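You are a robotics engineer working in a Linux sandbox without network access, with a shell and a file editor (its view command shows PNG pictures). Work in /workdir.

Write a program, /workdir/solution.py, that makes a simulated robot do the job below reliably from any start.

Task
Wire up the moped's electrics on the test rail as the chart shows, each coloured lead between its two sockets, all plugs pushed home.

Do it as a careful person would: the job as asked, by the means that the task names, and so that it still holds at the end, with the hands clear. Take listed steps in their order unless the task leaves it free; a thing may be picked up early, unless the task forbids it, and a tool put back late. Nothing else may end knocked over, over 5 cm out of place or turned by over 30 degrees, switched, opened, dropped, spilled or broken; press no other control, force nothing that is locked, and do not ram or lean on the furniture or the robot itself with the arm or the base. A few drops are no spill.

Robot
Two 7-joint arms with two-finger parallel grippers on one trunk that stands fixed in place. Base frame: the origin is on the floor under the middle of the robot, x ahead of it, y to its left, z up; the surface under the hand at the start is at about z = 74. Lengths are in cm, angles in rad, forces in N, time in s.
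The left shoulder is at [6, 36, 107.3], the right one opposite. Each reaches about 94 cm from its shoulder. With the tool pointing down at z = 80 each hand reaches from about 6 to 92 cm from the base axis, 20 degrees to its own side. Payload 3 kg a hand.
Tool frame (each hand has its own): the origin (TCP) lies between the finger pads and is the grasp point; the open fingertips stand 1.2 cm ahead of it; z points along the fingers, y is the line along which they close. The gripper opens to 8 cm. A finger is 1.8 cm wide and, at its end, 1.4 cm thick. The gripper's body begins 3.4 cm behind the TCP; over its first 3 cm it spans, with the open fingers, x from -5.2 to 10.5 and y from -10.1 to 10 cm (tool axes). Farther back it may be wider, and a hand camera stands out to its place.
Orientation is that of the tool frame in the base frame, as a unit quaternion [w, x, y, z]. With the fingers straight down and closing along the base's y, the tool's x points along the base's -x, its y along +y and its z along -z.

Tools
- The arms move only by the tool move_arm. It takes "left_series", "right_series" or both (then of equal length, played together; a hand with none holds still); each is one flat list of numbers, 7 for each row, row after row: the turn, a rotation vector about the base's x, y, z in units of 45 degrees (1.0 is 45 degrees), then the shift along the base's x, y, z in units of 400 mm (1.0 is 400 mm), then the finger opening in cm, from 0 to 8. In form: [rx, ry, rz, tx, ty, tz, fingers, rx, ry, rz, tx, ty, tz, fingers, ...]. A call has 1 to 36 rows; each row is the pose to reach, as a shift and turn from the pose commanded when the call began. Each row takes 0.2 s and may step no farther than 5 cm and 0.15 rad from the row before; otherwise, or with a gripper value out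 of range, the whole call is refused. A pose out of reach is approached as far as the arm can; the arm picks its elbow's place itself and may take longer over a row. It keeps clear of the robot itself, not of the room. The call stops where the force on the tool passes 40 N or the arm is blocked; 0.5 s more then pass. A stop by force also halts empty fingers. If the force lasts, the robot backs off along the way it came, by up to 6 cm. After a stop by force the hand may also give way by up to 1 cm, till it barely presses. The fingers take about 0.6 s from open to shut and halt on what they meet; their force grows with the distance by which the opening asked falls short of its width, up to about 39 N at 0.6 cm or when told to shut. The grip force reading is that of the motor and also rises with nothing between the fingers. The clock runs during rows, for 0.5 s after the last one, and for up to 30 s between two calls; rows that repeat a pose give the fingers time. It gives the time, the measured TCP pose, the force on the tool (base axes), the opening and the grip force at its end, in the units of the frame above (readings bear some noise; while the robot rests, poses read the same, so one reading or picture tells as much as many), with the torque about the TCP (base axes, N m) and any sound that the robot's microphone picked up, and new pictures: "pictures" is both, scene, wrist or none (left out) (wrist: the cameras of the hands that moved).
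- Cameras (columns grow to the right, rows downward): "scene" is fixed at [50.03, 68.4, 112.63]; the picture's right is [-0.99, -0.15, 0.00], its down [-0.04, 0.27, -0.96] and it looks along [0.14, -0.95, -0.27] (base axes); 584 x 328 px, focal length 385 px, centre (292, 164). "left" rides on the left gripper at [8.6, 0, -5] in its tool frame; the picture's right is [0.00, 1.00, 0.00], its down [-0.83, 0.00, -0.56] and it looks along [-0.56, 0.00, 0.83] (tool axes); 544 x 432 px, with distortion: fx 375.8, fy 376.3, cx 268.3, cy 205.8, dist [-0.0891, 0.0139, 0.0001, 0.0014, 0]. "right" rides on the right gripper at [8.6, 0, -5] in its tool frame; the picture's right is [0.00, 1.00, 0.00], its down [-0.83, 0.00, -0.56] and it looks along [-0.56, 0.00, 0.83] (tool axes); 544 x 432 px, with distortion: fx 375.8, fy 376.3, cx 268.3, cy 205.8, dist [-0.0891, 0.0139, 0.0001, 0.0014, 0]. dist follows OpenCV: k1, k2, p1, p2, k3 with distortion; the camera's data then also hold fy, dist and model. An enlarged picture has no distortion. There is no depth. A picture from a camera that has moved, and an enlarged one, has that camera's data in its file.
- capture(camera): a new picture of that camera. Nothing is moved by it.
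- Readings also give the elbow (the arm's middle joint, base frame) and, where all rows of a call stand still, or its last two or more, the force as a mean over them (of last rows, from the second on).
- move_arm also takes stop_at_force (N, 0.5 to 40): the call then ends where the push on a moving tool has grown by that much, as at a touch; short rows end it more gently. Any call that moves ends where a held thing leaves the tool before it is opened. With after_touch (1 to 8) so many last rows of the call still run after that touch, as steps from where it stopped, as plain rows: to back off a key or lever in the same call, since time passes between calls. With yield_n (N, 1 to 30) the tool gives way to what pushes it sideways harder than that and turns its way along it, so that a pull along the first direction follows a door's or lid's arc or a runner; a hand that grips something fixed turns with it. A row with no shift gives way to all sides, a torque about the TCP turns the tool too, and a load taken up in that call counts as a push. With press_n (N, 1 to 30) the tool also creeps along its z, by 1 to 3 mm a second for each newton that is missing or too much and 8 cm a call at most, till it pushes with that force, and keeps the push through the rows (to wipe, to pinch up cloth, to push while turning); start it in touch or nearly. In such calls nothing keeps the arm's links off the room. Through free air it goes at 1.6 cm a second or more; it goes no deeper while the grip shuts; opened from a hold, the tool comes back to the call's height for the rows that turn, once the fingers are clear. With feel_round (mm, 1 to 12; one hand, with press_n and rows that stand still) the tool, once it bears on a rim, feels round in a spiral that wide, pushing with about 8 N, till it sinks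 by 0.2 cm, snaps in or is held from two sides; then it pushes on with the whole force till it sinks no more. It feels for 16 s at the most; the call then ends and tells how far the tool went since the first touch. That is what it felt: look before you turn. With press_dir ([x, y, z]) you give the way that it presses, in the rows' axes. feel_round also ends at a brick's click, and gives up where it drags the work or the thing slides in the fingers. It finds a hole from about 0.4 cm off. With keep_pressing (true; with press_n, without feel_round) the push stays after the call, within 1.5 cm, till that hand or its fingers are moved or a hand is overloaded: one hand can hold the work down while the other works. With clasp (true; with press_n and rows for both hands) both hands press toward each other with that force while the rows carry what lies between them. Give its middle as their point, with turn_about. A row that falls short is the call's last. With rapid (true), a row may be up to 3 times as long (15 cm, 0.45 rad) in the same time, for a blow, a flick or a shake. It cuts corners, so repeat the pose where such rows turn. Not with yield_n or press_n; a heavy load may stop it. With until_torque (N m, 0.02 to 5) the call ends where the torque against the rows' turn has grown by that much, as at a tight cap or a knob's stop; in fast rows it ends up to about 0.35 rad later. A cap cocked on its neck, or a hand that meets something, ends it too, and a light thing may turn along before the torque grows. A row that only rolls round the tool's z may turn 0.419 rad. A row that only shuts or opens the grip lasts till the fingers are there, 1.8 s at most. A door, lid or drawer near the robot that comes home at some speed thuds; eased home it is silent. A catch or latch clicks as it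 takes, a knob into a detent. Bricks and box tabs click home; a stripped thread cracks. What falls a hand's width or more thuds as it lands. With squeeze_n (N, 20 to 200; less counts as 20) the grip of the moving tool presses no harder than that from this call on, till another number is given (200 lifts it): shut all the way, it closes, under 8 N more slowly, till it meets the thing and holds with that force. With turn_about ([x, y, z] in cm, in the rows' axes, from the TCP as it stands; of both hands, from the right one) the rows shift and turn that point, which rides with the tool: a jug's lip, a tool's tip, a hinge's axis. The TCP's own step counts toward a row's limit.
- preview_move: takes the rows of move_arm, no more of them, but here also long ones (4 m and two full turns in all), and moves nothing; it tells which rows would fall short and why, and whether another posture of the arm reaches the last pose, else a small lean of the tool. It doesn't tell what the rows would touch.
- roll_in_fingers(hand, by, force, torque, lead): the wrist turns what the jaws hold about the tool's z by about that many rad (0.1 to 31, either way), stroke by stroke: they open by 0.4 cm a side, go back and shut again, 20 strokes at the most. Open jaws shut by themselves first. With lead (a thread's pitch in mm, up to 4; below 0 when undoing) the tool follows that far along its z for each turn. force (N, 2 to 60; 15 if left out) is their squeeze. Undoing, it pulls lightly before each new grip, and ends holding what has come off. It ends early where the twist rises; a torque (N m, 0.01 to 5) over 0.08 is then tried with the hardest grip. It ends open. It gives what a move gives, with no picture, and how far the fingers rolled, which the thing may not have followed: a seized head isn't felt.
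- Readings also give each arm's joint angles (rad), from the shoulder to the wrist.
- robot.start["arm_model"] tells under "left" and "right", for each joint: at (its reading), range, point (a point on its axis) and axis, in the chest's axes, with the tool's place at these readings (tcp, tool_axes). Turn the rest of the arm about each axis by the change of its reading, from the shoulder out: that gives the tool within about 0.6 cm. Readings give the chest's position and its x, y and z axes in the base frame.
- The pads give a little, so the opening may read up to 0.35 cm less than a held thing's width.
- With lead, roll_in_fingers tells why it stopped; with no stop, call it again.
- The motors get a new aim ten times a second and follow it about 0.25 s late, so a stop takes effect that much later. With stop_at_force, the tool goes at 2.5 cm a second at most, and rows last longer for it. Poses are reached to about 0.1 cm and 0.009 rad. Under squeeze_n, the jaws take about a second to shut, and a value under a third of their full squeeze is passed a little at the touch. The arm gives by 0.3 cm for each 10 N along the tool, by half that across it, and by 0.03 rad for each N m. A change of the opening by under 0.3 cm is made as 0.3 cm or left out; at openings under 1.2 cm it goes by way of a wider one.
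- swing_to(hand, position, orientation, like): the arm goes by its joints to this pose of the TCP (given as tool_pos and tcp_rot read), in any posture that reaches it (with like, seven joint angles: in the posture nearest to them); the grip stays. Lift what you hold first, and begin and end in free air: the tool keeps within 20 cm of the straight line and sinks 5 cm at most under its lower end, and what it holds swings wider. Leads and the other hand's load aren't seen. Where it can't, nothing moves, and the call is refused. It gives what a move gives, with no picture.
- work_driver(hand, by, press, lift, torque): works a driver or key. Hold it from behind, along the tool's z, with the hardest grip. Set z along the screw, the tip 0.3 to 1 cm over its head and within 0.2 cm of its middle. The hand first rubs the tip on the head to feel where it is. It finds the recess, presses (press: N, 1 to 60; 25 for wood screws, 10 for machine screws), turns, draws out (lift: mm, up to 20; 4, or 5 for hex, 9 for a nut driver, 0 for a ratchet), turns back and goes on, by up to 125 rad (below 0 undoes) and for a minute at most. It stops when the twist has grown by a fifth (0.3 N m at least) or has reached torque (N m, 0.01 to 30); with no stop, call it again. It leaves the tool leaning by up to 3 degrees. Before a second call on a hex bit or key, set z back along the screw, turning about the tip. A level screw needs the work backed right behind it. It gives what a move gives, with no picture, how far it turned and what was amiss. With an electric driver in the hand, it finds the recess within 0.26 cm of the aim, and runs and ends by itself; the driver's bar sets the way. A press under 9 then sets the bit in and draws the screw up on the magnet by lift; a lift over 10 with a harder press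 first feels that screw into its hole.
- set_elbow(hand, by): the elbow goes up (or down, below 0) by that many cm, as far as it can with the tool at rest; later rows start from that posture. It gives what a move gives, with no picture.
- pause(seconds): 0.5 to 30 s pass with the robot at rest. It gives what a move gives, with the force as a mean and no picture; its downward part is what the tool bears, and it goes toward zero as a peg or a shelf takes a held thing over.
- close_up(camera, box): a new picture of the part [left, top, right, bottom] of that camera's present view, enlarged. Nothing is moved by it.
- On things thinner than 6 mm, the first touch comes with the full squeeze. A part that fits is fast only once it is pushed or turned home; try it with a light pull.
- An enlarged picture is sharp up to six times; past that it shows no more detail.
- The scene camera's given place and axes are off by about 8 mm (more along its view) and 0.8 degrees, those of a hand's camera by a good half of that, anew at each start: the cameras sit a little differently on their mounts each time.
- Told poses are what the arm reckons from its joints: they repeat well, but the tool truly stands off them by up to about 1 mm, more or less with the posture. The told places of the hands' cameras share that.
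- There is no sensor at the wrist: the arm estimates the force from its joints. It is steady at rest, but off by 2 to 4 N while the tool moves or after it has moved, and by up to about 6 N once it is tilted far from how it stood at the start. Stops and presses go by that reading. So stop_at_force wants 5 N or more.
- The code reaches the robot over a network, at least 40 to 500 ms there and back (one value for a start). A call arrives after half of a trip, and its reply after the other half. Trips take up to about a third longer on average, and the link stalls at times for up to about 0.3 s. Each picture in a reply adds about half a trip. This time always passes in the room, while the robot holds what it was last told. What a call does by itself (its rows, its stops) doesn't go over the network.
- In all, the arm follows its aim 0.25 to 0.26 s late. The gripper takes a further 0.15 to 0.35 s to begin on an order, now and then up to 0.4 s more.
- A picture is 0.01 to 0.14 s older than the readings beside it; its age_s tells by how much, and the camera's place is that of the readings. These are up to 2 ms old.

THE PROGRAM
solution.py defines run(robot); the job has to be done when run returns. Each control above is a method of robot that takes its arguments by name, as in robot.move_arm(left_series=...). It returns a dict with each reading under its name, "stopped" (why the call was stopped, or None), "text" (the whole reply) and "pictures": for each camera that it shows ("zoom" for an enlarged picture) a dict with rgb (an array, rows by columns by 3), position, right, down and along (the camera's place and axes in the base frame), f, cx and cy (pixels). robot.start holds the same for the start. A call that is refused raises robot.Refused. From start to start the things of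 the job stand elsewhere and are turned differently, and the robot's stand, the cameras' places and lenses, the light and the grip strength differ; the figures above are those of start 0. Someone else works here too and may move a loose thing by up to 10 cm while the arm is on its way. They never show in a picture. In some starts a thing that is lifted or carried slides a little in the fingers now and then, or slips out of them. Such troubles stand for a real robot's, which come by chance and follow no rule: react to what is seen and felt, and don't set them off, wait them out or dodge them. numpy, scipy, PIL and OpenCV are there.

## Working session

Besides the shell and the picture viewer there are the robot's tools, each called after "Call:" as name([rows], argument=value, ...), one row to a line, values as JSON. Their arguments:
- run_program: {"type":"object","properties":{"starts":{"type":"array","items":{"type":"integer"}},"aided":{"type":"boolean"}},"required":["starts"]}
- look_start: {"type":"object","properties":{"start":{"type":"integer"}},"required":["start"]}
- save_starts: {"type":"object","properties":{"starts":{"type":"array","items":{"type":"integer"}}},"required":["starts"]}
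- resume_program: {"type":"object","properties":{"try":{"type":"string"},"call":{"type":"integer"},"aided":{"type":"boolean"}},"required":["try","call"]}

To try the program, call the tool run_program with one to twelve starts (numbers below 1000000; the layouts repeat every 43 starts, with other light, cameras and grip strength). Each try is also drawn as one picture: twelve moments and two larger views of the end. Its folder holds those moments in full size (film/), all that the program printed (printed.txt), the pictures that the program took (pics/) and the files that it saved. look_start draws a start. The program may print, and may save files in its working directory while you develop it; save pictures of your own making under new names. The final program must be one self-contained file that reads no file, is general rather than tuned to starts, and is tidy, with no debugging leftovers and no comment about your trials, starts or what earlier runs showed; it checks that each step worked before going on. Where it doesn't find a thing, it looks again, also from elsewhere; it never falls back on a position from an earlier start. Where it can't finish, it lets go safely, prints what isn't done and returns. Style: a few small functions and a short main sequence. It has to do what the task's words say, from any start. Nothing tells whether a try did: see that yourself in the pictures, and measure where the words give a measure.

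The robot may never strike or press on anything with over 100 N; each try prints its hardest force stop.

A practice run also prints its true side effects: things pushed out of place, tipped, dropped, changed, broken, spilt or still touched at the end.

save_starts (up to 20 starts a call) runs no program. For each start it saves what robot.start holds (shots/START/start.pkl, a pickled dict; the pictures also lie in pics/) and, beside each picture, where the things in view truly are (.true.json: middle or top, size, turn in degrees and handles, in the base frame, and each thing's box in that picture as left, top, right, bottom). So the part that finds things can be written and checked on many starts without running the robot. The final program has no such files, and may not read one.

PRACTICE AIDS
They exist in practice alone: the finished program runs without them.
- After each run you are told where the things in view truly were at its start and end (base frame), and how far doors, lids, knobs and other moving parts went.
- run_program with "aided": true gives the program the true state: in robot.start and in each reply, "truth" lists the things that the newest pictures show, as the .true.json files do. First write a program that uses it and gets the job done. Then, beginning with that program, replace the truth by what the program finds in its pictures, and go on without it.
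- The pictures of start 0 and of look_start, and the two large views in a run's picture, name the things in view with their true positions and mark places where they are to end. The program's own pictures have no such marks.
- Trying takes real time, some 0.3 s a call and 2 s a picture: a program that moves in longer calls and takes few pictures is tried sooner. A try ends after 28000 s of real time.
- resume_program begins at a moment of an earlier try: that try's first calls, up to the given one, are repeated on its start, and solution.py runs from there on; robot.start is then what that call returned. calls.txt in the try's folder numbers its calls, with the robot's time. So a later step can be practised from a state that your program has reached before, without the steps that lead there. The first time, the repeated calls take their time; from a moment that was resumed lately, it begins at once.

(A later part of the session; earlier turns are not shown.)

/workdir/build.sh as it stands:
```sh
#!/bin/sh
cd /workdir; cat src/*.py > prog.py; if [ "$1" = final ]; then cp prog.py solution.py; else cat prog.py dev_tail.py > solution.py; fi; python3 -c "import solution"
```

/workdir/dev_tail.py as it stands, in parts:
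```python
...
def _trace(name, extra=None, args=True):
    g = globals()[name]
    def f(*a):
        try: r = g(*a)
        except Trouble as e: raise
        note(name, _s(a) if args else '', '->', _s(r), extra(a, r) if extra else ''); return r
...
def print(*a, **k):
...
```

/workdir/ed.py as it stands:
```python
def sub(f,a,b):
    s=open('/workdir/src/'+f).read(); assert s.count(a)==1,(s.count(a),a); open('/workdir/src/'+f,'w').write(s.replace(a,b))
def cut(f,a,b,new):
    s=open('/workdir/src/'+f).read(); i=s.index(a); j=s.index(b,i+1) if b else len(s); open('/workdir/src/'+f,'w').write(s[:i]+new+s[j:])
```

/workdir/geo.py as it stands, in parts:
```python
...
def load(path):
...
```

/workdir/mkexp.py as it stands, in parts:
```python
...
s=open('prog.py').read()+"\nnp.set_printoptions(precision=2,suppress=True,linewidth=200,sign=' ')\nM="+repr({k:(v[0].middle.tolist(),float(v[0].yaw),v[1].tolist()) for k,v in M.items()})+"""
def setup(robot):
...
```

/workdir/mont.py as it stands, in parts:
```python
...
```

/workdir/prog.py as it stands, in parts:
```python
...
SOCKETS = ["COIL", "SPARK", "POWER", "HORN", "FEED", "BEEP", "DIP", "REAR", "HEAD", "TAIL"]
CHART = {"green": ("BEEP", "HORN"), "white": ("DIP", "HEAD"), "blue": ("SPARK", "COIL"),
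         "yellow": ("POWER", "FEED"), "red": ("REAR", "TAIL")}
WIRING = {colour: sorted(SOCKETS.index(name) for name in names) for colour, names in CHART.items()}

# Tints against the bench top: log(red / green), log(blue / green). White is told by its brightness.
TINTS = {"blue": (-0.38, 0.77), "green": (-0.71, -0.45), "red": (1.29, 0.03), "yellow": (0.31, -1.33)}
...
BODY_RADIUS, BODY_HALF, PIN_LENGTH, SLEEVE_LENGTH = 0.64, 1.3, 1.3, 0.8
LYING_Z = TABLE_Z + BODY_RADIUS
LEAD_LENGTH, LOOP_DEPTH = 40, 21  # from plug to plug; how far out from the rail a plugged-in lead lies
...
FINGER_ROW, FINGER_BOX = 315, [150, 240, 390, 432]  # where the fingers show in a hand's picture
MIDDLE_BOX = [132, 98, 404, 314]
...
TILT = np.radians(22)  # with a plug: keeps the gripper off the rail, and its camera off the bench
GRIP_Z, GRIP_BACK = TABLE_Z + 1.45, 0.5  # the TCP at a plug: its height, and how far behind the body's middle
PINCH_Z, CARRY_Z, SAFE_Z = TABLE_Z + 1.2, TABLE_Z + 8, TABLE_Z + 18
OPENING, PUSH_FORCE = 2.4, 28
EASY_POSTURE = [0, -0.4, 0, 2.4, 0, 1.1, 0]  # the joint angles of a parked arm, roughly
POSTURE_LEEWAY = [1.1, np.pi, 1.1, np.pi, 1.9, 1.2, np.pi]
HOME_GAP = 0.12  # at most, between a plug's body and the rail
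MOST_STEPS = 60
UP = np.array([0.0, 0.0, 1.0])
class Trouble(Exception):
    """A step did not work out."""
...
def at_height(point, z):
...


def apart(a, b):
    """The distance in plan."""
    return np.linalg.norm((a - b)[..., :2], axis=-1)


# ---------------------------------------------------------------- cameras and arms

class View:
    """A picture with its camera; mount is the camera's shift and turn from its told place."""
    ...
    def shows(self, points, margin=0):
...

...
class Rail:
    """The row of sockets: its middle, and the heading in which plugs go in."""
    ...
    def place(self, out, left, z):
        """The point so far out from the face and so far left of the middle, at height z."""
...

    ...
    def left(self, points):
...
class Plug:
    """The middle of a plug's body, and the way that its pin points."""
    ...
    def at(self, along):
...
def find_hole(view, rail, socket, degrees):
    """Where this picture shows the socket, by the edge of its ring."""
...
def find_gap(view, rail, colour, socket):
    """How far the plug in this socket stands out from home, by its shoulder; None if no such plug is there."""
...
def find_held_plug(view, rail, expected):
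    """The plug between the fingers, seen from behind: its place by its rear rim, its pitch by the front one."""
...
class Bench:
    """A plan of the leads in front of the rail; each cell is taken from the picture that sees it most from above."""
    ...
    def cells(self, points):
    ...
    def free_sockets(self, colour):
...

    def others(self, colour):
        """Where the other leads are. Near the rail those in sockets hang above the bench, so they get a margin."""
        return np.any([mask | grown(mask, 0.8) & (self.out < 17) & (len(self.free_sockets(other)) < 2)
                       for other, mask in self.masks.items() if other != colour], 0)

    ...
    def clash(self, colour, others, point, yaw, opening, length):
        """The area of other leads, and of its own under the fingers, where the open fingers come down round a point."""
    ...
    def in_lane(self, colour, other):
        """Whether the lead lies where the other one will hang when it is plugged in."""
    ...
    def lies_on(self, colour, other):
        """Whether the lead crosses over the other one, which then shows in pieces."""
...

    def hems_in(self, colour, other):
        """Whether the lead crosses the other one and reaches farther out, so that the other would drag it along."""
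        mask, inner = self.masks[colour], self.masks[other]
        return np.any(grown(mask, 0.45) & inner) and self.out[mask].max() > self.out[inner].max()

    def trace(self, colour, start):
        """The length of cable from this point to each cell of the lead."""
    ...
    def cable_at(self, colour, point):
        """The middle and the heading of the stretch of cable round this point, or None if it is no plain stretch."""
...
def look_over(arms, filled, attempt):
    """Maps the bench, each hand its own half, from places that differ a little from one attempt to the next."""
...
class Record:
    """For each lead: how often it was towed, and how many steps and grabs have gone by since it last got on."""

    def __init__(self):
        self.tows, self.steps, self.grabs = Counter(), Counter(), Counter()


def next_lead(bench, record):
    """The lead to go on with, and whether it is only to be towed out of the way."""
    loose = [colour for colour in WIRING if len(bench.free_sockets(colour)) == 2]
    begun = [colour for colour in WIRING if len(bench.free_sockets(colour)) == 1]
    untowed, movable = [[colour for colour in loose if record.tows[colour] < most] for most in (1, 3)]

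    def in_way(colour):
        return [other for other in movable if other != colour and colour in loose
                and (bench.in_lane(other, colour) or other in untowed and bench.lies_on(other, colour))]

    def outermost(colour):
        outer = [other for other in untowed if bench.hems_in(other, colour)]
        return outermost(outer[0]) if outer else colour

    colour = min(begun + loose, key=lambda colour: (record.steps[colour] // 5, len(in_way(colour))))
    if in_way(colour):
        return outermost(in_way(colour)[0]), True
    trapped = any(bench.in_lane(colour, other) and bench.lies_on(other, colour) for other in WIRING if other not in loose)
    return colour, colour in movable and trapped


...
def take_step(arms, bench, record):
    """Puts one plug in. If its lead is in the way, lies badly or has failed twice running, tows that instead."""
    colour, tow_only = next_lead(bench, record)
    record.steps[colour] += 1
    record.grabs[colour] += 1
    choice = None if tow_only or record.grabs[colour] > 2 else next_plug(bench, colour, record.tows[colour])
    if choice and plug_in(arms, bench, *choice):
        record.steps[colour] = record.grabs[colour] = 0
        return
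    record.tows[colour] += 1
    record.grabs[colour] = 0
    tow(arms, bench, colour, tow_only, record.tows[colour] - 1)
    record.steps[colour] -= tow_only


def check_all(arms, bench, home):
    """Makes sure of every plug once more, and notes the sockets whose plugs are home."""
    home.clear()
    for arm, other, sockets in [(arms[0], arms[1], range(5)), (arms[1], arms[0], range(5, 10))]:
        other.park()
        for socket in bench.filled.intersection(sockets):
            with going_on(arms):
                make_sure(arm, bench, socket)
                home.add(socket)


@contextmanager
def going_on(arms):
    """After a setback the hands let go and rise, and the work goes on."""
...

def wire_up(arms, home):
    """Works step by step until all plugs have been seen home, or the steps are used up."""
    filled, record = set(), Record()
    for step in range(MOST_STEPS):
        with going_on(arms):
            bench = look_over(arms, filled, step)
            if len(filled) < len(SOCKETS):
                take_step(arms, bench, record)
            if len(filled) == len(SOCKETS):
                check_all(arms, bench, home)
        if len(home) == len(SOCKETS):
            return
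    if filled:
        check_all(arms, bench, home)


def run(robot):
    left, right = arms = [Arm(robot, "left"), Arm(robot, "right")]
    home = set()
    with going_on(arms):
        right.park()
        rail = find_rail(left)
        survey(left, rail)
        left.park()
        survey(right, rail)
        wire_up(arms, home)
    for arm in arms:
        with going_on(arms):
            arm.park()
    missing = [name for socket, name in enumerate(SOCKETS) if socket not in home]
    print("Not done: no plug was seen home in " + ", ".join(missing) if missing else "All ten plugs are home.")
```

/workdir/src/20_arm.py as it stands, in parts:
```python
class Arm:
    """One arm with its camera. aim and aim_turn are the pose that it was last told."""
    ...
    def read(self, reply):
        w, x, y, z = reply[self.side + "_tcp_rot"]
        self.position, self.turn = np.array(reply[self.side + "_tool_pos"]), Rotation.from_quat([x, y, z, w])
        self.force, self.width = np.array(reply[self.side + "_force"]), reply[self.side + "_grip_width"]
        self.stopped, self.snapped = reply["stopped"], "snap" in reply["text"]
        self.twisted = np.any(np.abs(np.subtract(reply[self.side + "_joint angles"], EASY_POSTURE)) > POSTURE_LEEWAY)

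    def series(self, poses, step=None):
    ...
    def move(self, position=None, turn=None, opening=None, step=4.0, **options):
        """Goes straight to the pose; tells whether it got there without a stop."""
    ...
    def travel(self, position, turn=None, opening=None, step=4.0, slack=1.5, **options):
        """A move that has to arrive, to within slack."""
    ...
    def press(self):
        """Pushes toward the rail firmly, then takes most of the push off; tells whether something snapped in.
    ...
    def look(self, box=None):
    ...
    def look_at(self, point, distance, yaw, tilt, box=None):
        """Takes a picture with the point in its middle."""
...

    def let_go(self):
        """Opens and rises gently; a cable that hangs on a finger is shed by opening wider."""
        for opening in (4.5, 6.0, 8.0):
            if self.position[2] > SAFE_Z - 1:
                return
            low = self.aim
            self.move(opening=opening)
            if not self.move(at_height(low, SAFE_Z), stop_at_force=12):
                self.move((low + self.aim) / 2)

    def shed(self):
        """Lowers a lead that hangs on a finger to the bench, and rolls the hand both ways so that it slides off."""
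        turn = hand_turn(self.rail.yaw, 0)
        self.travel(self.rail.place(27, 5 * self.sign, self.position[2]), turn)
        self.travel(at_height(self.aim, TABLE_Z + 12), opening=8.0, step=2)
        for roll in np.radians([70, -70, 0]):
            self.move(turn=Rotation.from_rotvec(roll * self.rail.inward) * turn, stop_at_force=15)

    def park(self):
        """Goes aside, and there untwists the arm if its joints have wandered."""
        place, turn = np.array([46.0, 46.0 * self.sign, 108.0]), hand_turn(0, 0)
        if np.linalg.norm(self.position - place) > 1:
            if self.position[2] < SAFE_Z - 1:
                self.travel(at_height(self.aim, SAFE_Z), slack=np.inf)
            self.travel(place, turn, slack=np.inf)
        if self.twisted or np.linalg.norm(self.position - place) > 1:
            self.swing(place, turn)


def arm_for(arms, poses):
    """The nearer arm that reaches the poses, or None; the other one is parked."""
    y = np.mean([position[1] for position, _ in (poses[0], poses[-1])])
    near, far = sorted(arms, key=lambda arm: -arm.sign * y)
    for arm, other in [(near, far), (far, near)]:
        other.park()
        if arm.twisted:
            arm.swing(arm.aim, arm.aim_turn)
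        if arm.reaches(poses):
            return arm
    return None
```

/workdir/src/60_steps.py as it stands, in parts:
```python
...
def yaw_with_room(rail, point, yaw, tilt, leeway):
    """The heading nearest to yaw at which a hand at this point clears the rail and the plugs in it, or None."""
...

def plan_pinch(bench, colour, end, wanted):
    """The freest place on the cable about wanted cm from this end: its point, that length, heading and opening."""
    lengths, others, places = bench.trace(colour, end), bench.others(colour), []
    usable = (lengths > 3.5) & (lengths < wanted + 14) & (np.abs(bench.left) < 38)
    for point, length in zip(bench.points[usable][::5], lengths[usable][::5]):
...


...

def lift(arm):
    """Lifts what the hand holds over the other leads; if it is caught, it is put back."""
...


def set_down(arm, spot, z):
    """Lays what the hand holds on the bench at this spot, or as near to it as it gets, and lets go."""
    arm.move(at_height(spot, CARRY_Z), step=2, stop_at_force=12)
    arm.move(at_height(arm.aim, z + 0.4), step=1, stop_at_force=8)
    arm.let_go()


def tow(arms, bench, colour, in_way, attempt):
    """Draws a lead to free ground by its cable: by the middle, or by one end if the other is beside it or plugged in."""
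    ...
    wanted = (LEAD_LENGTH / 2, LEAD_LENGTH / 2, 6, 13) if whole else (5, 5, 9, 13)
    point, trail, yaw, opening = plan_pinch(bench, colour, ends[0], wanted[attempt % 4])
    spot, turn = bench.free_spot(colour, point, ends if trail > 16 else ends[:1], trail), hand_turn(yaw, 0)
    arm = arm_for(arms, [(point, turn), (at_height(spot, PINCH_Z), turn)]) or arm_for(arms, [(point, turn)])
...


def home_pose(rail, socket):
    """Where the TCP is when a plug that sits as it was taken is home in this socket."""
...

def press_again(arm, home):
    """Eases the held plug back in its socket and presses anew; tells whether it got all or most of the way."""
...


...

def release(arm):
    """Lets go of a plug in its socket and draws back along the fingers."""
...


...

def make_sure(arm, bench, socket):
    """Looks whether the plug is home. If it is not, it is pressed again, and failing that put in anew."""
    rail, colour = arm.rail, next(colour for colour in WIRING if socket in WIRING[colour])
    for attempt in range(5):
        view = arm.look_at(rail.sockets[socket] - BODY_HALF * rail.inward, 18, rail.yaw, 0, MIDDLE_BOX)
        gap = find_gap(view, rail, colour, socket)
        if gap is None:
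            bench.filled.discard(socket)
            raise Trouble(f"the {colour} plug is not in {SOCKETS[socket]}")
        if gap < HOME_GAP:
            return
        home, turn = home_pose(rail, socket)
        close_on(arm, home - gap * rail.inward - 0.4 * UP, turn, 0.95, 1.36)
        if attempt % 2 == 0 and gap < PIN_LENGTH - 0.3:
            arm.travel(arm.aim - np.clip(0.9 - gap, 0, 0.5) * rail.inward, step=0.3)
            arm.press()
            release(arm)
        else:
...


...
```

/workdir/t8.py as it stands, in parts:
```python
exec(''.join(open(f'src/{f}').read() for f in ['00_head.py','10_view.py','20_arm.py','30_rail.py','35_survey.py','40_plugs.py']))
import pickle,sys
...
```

```bash
cd /workdir && cp -r src old/src_v4 && cp prog.py old/prog_v4.py && cat > tmp/p1.py <<'E'
import sys; sys.path.insert(0,'/workdir')
from ed import sub,cut
sub('00_head.py','''WIRING = {colour: sorted(SOCKETS.index(name) for name in names) for colour, names in CHART.items()}
''','''WIRING = {colour: sorted(SOCKETS.index(name) for name in names) for colour, names in CHART.items()}
COLOURS = {socket: colour for colour, sockets in WIRING.items() for socket in sockets}
''')
sub('00_head.py','TABLE_Z + 1.45, 0.5 ','TABLE_Z + 1.45, 0.65 ')
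sub('00_head.py','HOME_GAP = 0.12 ','HOME_GAP = 0.09 ')
sub('00_head.py','''    return np.linalg.norm((a - b)[..., :2], axis=-1)
''','''    return np.linalg.norm((a - b)[..., :2], axis=-1)


def at_most(shift, length):
    return shift * length / max(np.linalg.norm(shift), length)
''')
sub('20_arm.py','''        self.twisted = np.any(np.abs(np.subtract(reply[self.side + "_joint angles"], EASY_POSTURE)) > POSTURE_LEEWAY)
''','''        self.strain = np.max(np.abs(np.subtract(reply[self.side + "_joint angles"], EASY_POSTURE)) / POSTURE_LEEWAY)
''')
cut('20_arm.py','    def let_go(self):','    def shed(self):','''    def let_go(self):
        """Opens and rises gently. If a cable holds the hand, it gives way to the pull and opens wider to shed it."""
        for opening in (4.5, 6.0, 8.0, 4.5, 1.5):
            if self.position[2] > SAFE_Z - 1:
                return
            low = self.aim
            self.move(opening=opening)
            if not self.move(at_height(low, SAFE_Z), stop_at_force=12):
                self.move((low + self.aim) / 2 + at_most(0.5 * at_height(self.force, 0), 5), stop_at_force=12)

''')
sub('20_arm.py','if self.twisted or np.linalg.norm(self.position - place) > 1:','if self.strain > 0.45 or np.linalg.norm(self.position - place) > 1:')
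sub('20_arm.py','        if arm.twisted:','        if arm.strain > 1:')
sub('50_bench.py','        if arm.twisted:','        if arm.strain > 1:')
sub('50_bench.py','''    def others(self, colour):''','''    def shows_plug(self, socket):
        """Whether a plug of the right colour shows in this socket."""
        body = self.rail.sockets[socket] - np.outer([1.2, 1.7, 2.2], self.rail.inward) + 0.3 * UP
        source = self.source[self.cells(body[-1])]
        pixels = self.views[source].pixels(body).T[::-1]
        return map_coordinates(self.shares[source][COLOURS[socket]], pixels, order=1).min() > 0.25

    def others(self, colour):''')
sub('50_bench.py','''    def hems_in(self''','''    def is_trapped(self, colour, other):
        """Whether the lead lies under the other one's loop, or would slide under it on the way to its own sockets."""
        mask, (own, loop) = self.masks[colour], [self.rail.left(self.rail.sockets[WIRING[c]]).mean() for c in (colour, other)]
        beyond = (self.out < LOOP_DEPTH - 3) & ((self.left - loop) * (own - loop) < 0)
        return np.sum(mask & beyond) > 0.5 * mask.sum() or self.in_lane(colour, other) and self.lies_on(other, colour)

    def hems_in(self''')
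# steps
cut('60_steps.py','def plan_pinch(','def lift(','''def plan_pinch(bench, colour, end, wanted, tried):
    """The freest untried place on the cable about wanted cm from this end: its point, that length, heading and opening."""
    lengths, others, places = bench.trace(colour, end), bench.others(colour), []
    usable = (lengths > 3.5) & (lengths < wanted + 14) & (np.abs(bench.left) < 38)
    for point, length in zip(bench.points[usable][::5], lengths[usable][::5]):
        stretch = bench.cable_at(colour, point)
        yaw = stretch and yaw_with_room(bench.rail, at_height(stretch[0], PINCH_Z), stretch[1], 0, 36)
        if yaw is not None:
            point = at_height(stretch[0], PINCH_Z)
            for opening, finger_length, cost in [(OPENING, 3.4, 0), (1.4 + 2 * abs(np.sin(yaw - stretch[1])), 2.3, 2)]:
                cost += abs(length - wanted) + 50 * bench.clash(colour, others, point, yaw, opening, finger_length)
                cost += 15 * sum(apart(point, earlier) < 2 for earlier in tried)
                places.append((cost, point, length, yaw, opening))
    if not places:
        raise Trouble(f"no place to take the {colour} lead by")
    return min(places, key=lambda place: place[0])[1:]


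def close_on(arm, point, turn, least, most, above=UP):
    """Comes down to the point and shuts the fingers on something of a width between least and most."""
    arm.travel(point + 4 * above, turn)
    if arm.move(point + 0.4 * above, step=0.6, stop_at_force=8):
        arm.move(point, step=0.1, stop_at_force=8)
    if arm.position[2] > point[2] + 0.25:
        raise Trouble("the fingers came down on something")
    arm.move(opening=0)
    if not least < arm.width < most:
        raise Trouble(f"the fingers shut to {arm.width:.2f} cm, which is not what they came for")


''')
sub('60_steps.py','''    arm.move(at_height(spot, CARRY_Z), step=2, stop_at_force=12)
''','''    origin = arm.aim
    if not arm.move(at_height(spot, CARRY_Z), step=2, stop_at_force=12):
        arm.move(arm.aim + at_most(origin - arm.aim, 4), step=2, stop_at_force=12)
''')
sub('60_steps.py','def tow(arms, bench, colour, in_way, attempt):','def tow(arms, bench, colour, in_way, attempt, tried):')
sub('60_steps.py','''wanted[attempt % 4])
''','''wanted[attempt % 4], tried)
    tried.append(point)
''')
cut('60_steps.py','def press_again(','def release(','''def sight(arm, colour, socket):
    """The pose in which the held plug would be home. The plug is viewed below the ring, against the black face."""
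    rail, (nominal, turn) = arm.rail, home_pose(arm.rail, socket)
    arm.travel(nominal - 2.6 * rail.inward - 1.5 * UP, turn, step=1.5)
    hole = find_hole(arm.look(FINGER_BOX), rail, socket, np.arange(-125, -54, 7))
    arm.travel(arm.aim - 0.7 * UP)
    expected = Plug(colour, arm.position + GRIP_BACK * rail.inward - (GRIP_Z - LYING_Z) * UP, rail.yaw)
    plug = find_held_plug(arm.look(FINGER_BOX), rail, expected)
    if plug.match < 0.7 or np.degrees(plug.pitch) > 6 or plug.centre[2] < expected.centre[2] - 0.55:
        raise Trouble(f"the {colour} plug sits badly in the fingers")
    level = Rotation.from_rotvec(plug.pitch * rail.leftward)
    return hole - level.apply(plug.at(BODY_HALF) - arm.position), level * turn


def insert(arm, colour, socket):
    """Lines the held plug up with the socket and pushes it in; if the pin stands on the ring, it aims anew."""
    inward = arm.rail.inward
    for higher in (0.04, 0.18, -0.1):
        home, turn = sight(arm, colour, socket)
        arm.travel(home + higher * UP - (PIN_LENGTH + 0.5) * inward, turn, step=1)
        arm.move(home + higher * UP, step=0.3, stop_at_force=12)
        entered = (home - arm.position) @ inward < PIN_LENGTH - 0.45
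        if arm.press() or entered:
            return
        arm.move(home - 2.6 * inward, step=0.6)
    raise Trouble(f"the {colour} plug did not go into {SOCKETS[socket]}")


''')
cut('60_steps.py','def make_sure(','        if attempt % 2 == 0','''def make_sure(arm, bench, socket):
    """Looks whether the plug is home. If it is not, it is pressed again, and failing that put in anew."""
    rail, colour = arm.rail, COLOURS[socket]
    for attempt in range(5):
        view = arm.look_at(rail.sockets[socket] - BODY_HALF * rail.inward, 18, rail.yaw, 0, MIDDLE_BOX)
        if not view.shows(rail.sockets[socket], 100):
            raise Trouble(f"the {arm.side} camera did not get to {SOCKETS[socket]}")
        gap = find_gap(view, rail, colour, socket)
        if gap is None:
            bench.filled.discard(socket)
            raise Trouble(f"the {colour} plug is not in {SOCKETS[socket]}")
        if gap < HOME_GAP + 0.04 * (attempt > 0):
            return
        home, turn = home_pose(rail, socket)
        arm.travel(arm.aim - 4 * rail.inward)
        close_on(arm, home - gap * rail.inward - 0.4 * UP, turn, 0.95, 1.36, above=-turn.apply(UP))
''')
sub('70_main.py','''    """For each lead: how often it was towed, and how many steps and grabs have gone by since it last got on."""''','''    """For each lead: how often and where it was towed, and how many steps and grabs it took since it last got on."""''')
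sub('70_main.py','''Counter(), Counter(), Counter()
''','''Counter(), Counter(), Counter()
        self.pinched = {colour: [] for colour in WIRING}
''')
sub('70_main.py','''    trapped = any(bench.in_lane(colour, other) and bench.lies_on(other, colour) for other in WIRING if other not in loose)
    return colour, colour in movable and trapped
''','''    return colour, colour in movable and any(bench.is_trapped(colour, other) for other in WIRING if other not in loose)
''')
sub('70_main.py','record.tows[colour] - 1)','record.tows[colour] - 1, record.pinched[colour])')
cut('70_main.py','def check_all(','@contextmanager','''def check(arms, bench, sockets):
    """Makes sure of the plugs in these sockets; gives the sockets whose plugs are home."""
    home = set()
    for socket in sorted(sockets):
        arm, other = arms if socket < len(SOCKETS) / 2 else arms[::-1]
        with going_on(arms):
            other.park()
            make_sure(arm, bench, socket)
            home.add(socket)
    return home


''')
cut('70_main.py','def wire_up(','def run(','''def wire_up(arms):
    """Works step by step until all plugs have been seen home, or the steps are used up; gives the sockets that are done."""
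    filled, record = set(), Record()
    for step in range(MOST_STEPS):
        with going_on(arms):
            bench = look_over(arms, filled, step)
            doubtful = {socket for socket in COLOURS if bench.shows_plug(socket) != (socket in filled)}
            filled.update(doubtful)
            check(arms, bench, doubtful)
            if len(filled) < len(SOCKETS):
                take_step(arms, bench, record)
            if len(filled) == len(SOCKETS) and len(check(arms, bench, filled)) == len(SOCKETS):
                return filled
    return check(arms, bench, filled) if filled else filled


''')
sub('70_main.py','        wire_up(arms, home)','        home = wire_up(arms)')
E
python3 tmp/p1.py && sed -i "s/_trace('close_on', lambda a, r: f\"w {a\[0\].width} dz {a\[0\].position\[2\] - a\[1\]\[2\]:.2f}\", False)/&/; s/    def f(\*a):/    def f(*a, **k):/; s/try: r = g(\*a)/try: r = g(*a, **k)/" dev_tail.py && ./build.sh && grep -n twisted prog.py; cat > t21.py <<'E'
from prog import *
import pickle,glob,sys
from multiprocessing import Pool
sys.path.insert(0,'old'); import prog_v4 as O
def f(d):
    out=[]
    for n,(i,P,m,mid,yaw,fl) in enumerate(pickle.load(open(d+'/bench.pkl','rb'))[:24]):
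        b=Bench([View(*p) for p in P],Rail(mid,yaw),fl)
        bad=[(s,s in fl) for s in range(10) if b.shows_plug(s)!=(s in fl)]
        loose=[c for c in WIRING if len(b.free_sockets(c))==2]
        tr=[(c,o) for c in loose for o in WIRING if o not in loose and b.is_trapped(c,o) and not(b.in_lane(c,o) and b.lies_on(o,c))]
        out.append((n,bad,tr))
    return d,out
if __name__=='__main__':
    for d,out in Pool(4).map(f,sorted(sum([glob.glob(f'runs/{p}*') for p in sys.argv[1:]],[]))):
        print(d[5:],len(out),'DOUBT',[(n,b) for n,b,t in out if b][:4],'TRAP',[(n,[c[0]+o[0] for c,o in t]) for n,b,t in out if t])
E
nproc; python3 t21.py 019 020 | tr -d "'" | cut -c1-220
```

```text
2
019_start13 12 DOUBT [] TRAP [(4, [yg]), (5, [yg])]
019_start14 12 DOUBT [] TRAP [(2, [rw]), (3, [rw])]
019_start15 12 DOUBT [] TRAP [(5, [yg]), (6, [yg])]
019_start17 14 DOUBT [] TRAP []
019_start2 15 DOUBT [] TRAP []
019_start3 18 DOUBT [(16, [(5, True)]), (17, [(5, True)])] TRAP []
019_start7 13 DOUBT [] TRAP [(5, [rw]), (6, [rw])]
019_start8 16 DOUBT [] TRAP [(8, [yg]), (9, [yg])]
020_start18 14 DOUBT [] TRAP [(2, [yg]), (3, [yg]), (4, [yg]), (5, [yg])]
020_start19 14 DOUBT [] TRAP [(2, [yg]), (3, [yg]), (4, [yg]), (5, [yg]), (6, [yg])]
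020_start21 12 DOUBT [] TRAP []
020_start22 13 DOUBT [] TRAP [(6, [yg]), (7, [yg])]
020_start23 16 DOUBT [] TRAP [(5, [yg]), (6, [yg])]
020_start24 24 DOUBT [(10, [(5, True), (6, True)]), (11, [(6, True)]), (14, [(3, False), (4, False)]), (15, [(3, False), (4, False)])] TRAP []
020_start25 17 DOUBT [] TRAP []
020_start27 13 DOUBT [] TRAP [(2, [yg]), (3, [yg]), (4, [yg]), (5, [yg]), (6, [yg]), (7, [yg])]
020_start28 16 DOUBT [] TRAP [(2, [yg]), (3, [yg]), (4, [yg]), (5, [yg]), (6, [yg]), (7, [yg])]
020_start29 24 DOUBT [] TRAP []
020_start30 16 DOUBT [] TRAP [(5, [rw]), (6, [rw])]
020_start31 12 DOUBT [] TRAP [(5, [yg]), (6, [yg])]
```

```bash
cd /workdir && python3 bv.py 6 0.45 019_start13:5:8 019_start14:3:6 019_start15:6:9 019_start7:6:9 019_start8:9:12 020_start18:5:8 020_start19:6:9 020_start22:7:10 020_start23:6:9 020_start27:7:10 020_start28:7:10 020_start31:6:9
```

```text
36
```

View /workdir/tmp/a.png

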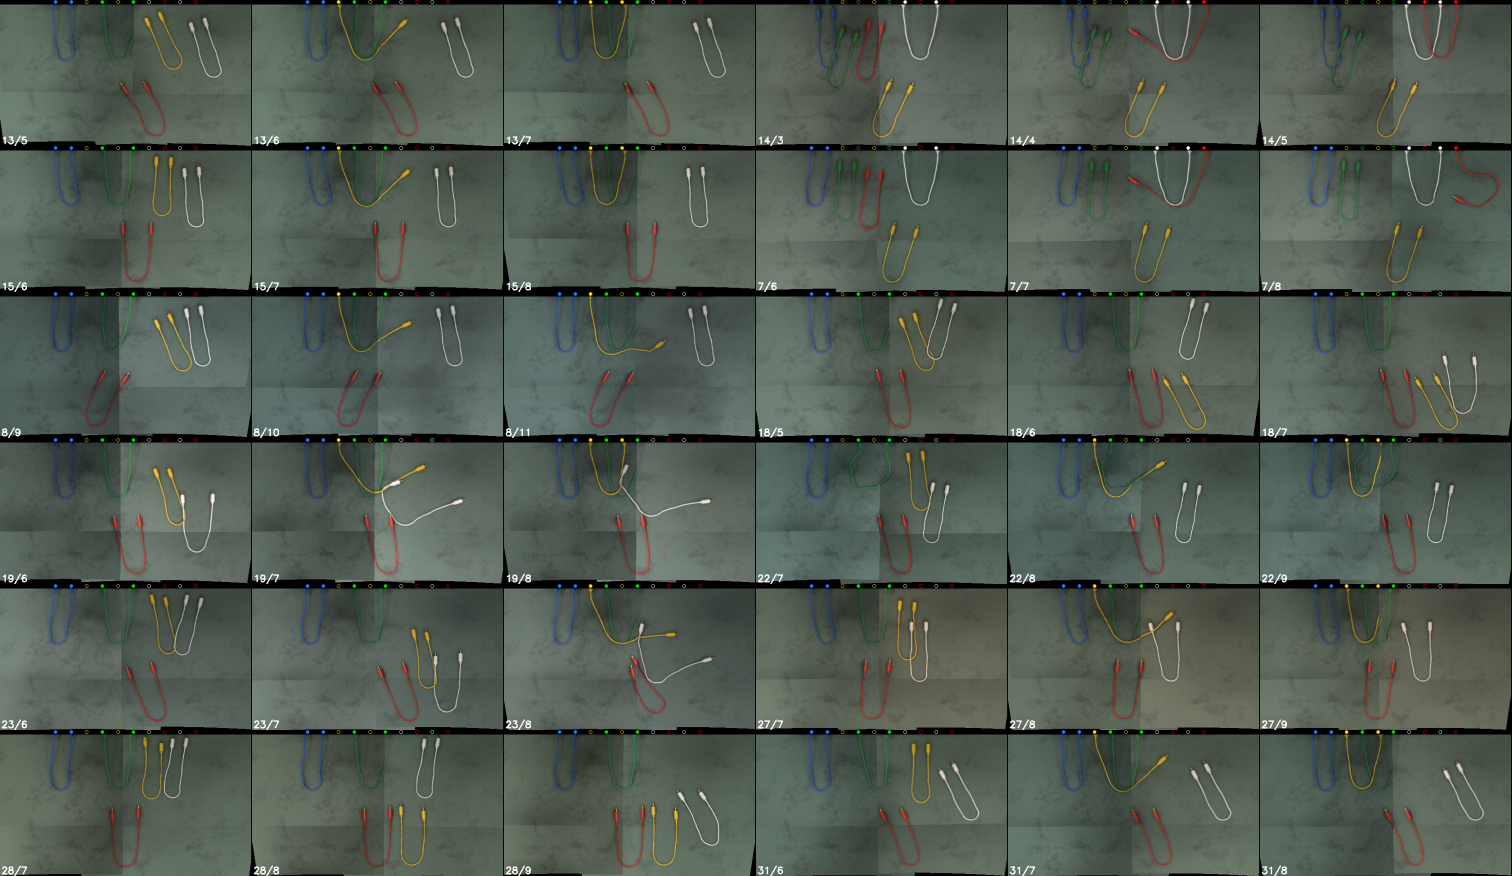

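```bash
cd /workdir && python3 - <<'E'
from prog import *
import pickle
for spec in '019_start13:5 019_start14:3 019_start15:6 019_start7:6 019_start8:9 020_start18:5 020_start19:6 020_start22:7 020_start23:6 020_start27:7 020_start28:7 020_start31:6 020_start30:6'.split():
    d,n=spec.split(':'); i,P,m,mid,yaw,fl=pickle.load(open(f'runs/{d}/bench.pkl','rb'))[int(n)]
    b=Bench([View(*p) for p in P],Rail(mid,yaw),fl); c,o=('red','white') if 8 in fl else ('yellow','green')
    print(spec,round(b.out[b.masks[c]].max(),1),round(b.out[b.masks[o]].max(),1),end=' | ')
E
python3 - <<'E'
import sys; sys.path.insert(0,'/workdir')
from ed import sub,cut
cut('50_bench.py','    def is_trapped(','    def hems_in(','''    def is_trapped(self, colour, other):
        """Whether the lead lies under the other one's loop, or would slide under it on the way to its own sockets."""
        mask = self.masks[colour]
        own, loop = [self.rail.left(self.rail.sockets[WIRING[lead]]).mean() for lead in (colour, other)]
        short = not np.any(mask & (self.out > LOOP_DEPTH + 1.5))
        beyond = np.sum(mask & ((self.left - loop) * (own - loop) < 0)) > 0.5 * mask.sum()
        return short and beyond or self.in_lane(colour, other) and self.lies_on(other, colour)

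''')
E
./build.sh; cat mkexp.py
```

```text
019_start13:5 22.0 18.8 | 019_start14:3 25.8 18.7 | 019_start15:6 22.2 18.7 | 019_start7:6 26.6 18.7 | 019_start8:9 25.3 18.2 | 020_start18:5 25.2 18.7 | 020_start19:6 27.8 18.7 | 020_start22:7 23.0 15.7 | 020_start23:6 22.2 18.8 | 020_start27:7 24.2 18.8 | 020_start28:7 22.0 18.7 | 020_start31:6 23.2 18.8 | 020_start30:6 20.4 18.7 | import sys,pickle,t8,numpy as np
run,body=sys.argv[1:3]
L=pickle.load(open(f'runs/{run}/log.pkl','rb')); M=t8.mounts(L)
s=open('prog.py').read()+"\nnp.set_printoptions(precision=2,suppress=True,linewidth=200,sign=' ')\nM="+repr({k:(v[0].middle.tolist(),float(v[0].yaw),v[1].tolist()) for k,v in M.items()})+"""
def setup(robot):
    arms=[Arm(robot,'left'),Arm(robot,'right')]
    for a in arms: a.rail=Rail(*M[a.side][:2]); a.mount=np.array(M[a.side][2]); a.opening=0 if a.width<1.5 else OPENING
    return arms
"""+open(body).read()
open('solution.py','w').write(s)
```

```bash
cd /workdir && sed -i 's/short = not np.any(mask \& (self.out > LOOP_DEPTH + 1.5))/short = not np.any(mask \& (self.out > LOOP_DEPTH))/' src/50_bench.py && ./build.sh && cat > tmp/e1.py <<'E'
def run(robot):
    arms=setup(robot); a=arms[1]
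    mv=Arm.move
    def m(s,*x,**k):
        r=mv(s,*x,**k); print(r,s.opening,s.position,s.force); return r
    Arm.move=m
    a.let_go(); a.look()
    b=look_over(arms,{0,1,6,8,9},0)
E
python3 mkexp.py 020_start30 tmp/e1.py
```

```text
(no output)
```

Call:
resume_program(try="020_start30", call=252)

```text
start 30: the program ran to its end; ended at 437 s after 14 calls; force stops 0; side effects: none; picture: runs/021_start30/film.png
truly, at the start (base frame, cm): blue lead middle [60.7, 24.2, 74.3]; blue plug middle [71.0, 28.3, 74.6], turned -81.0 degrees; blue plug middle [71.7, 23.5, 74.6], turned -81.0 degrees; yellow lead middle [60.8, -5.0, 74.3]; yellow plug middle [71.6, -7.1, 74.6], turned -113.0 degrees; yellow plug middle [69.7, -11.5, 74.6], turned -113.0 degrees; green lead middle [51.7, 5.2, 74.3]; green plug middle [62.1, 9.1, 74.6], turned -82.0 degrees; green plug middle [62.7, 4.4, 74.6], turned -82.0 degrees; white lead middle [49.3, -13.5, 74.3]; white plug middle [60.1, -11.3, 74.6], turned -91.0 degrees; white plug middle [60.0, -16.1, 74.6], turned -91.0 degrees; red lead middle [61.4, 2.8, 74.4]; red plug middle [72.0, 5.6, 74.6], turned -126.0 degrees; red plug middle [69.2, 1.7, 74.6], turned -126.0 degrees; new bush middle [54.5, 48.0, 75.2], turned -90.0 degrees
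truly, at the end (base frame, cm): blue lead middle [63.0, 21.5, 76.0]; blue plug middle [73.4, 23.4, 78.0], turned -90.0 degrees; blue plug middle [73.4, 18.2, 78.0], turned -90.0 degrees; yellow lead middle [36.4, -1.3, 74.3]; yellow plug middle [47.1, -1.6, 74.7], turned -110.0 degrees; yellow plug middle [45.5, -9.1, 74.7], turned -115.0 degrees; green lead middle [51.7, 5.2, 74.3]; green plug middle [62.1, 9.1, 74.6], turned -82.0 degrees; green plug middle [62.7, 4.4, 74.6], turned -82.0 degrees; white lead middle [63.0, -12.2, 76.3]; white plug middle [73.4, -7.8, 78.0], turned -89.0 degrees; white plug middle [73.4, -18.1, 78.0], turned -92.0 degrees; red lead middle [61.1, -19.1, 75.0]; red plug middle [61.3, -4.8, 74.7], turned -49.0 degrees; red plug middle [73.4, -23.4, 78.0], turned -90.0 degrees
True 4.5 [ 58.33 -10.78  76.22] [22.3 -4.3  3.9]
False 4.5 [ 58.61 -11.04  81.19] [11.1 -2.9 -1.5]
True 4.5 [ 62.21 -11.85  78.4 ] [-0.4  0.3  0.3]
True 6.0 [ 62.21 -11.85  78.39] [-0.3  0.3  0.3]
True 6.0 [ 62.18 -11.84  91.92] [-1.3  0.9  0.3]
True 2.4 [ 57.77 -14.89 108.03] [-1.7  0.9  1.5]
True 2.4 [ 43.23 -15.04 107.84] [ 0.6 -0.2  0.4]
True 2.4 [  58.23   15.09  108.03] [ 0.6 -0.2  0. ]
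True 2.4 [  43.31   14.89  107.98] [ 0.8  0.   0.3]
```

```bash
cd /workdir && ./build.sh
```

```text
(no output)
```

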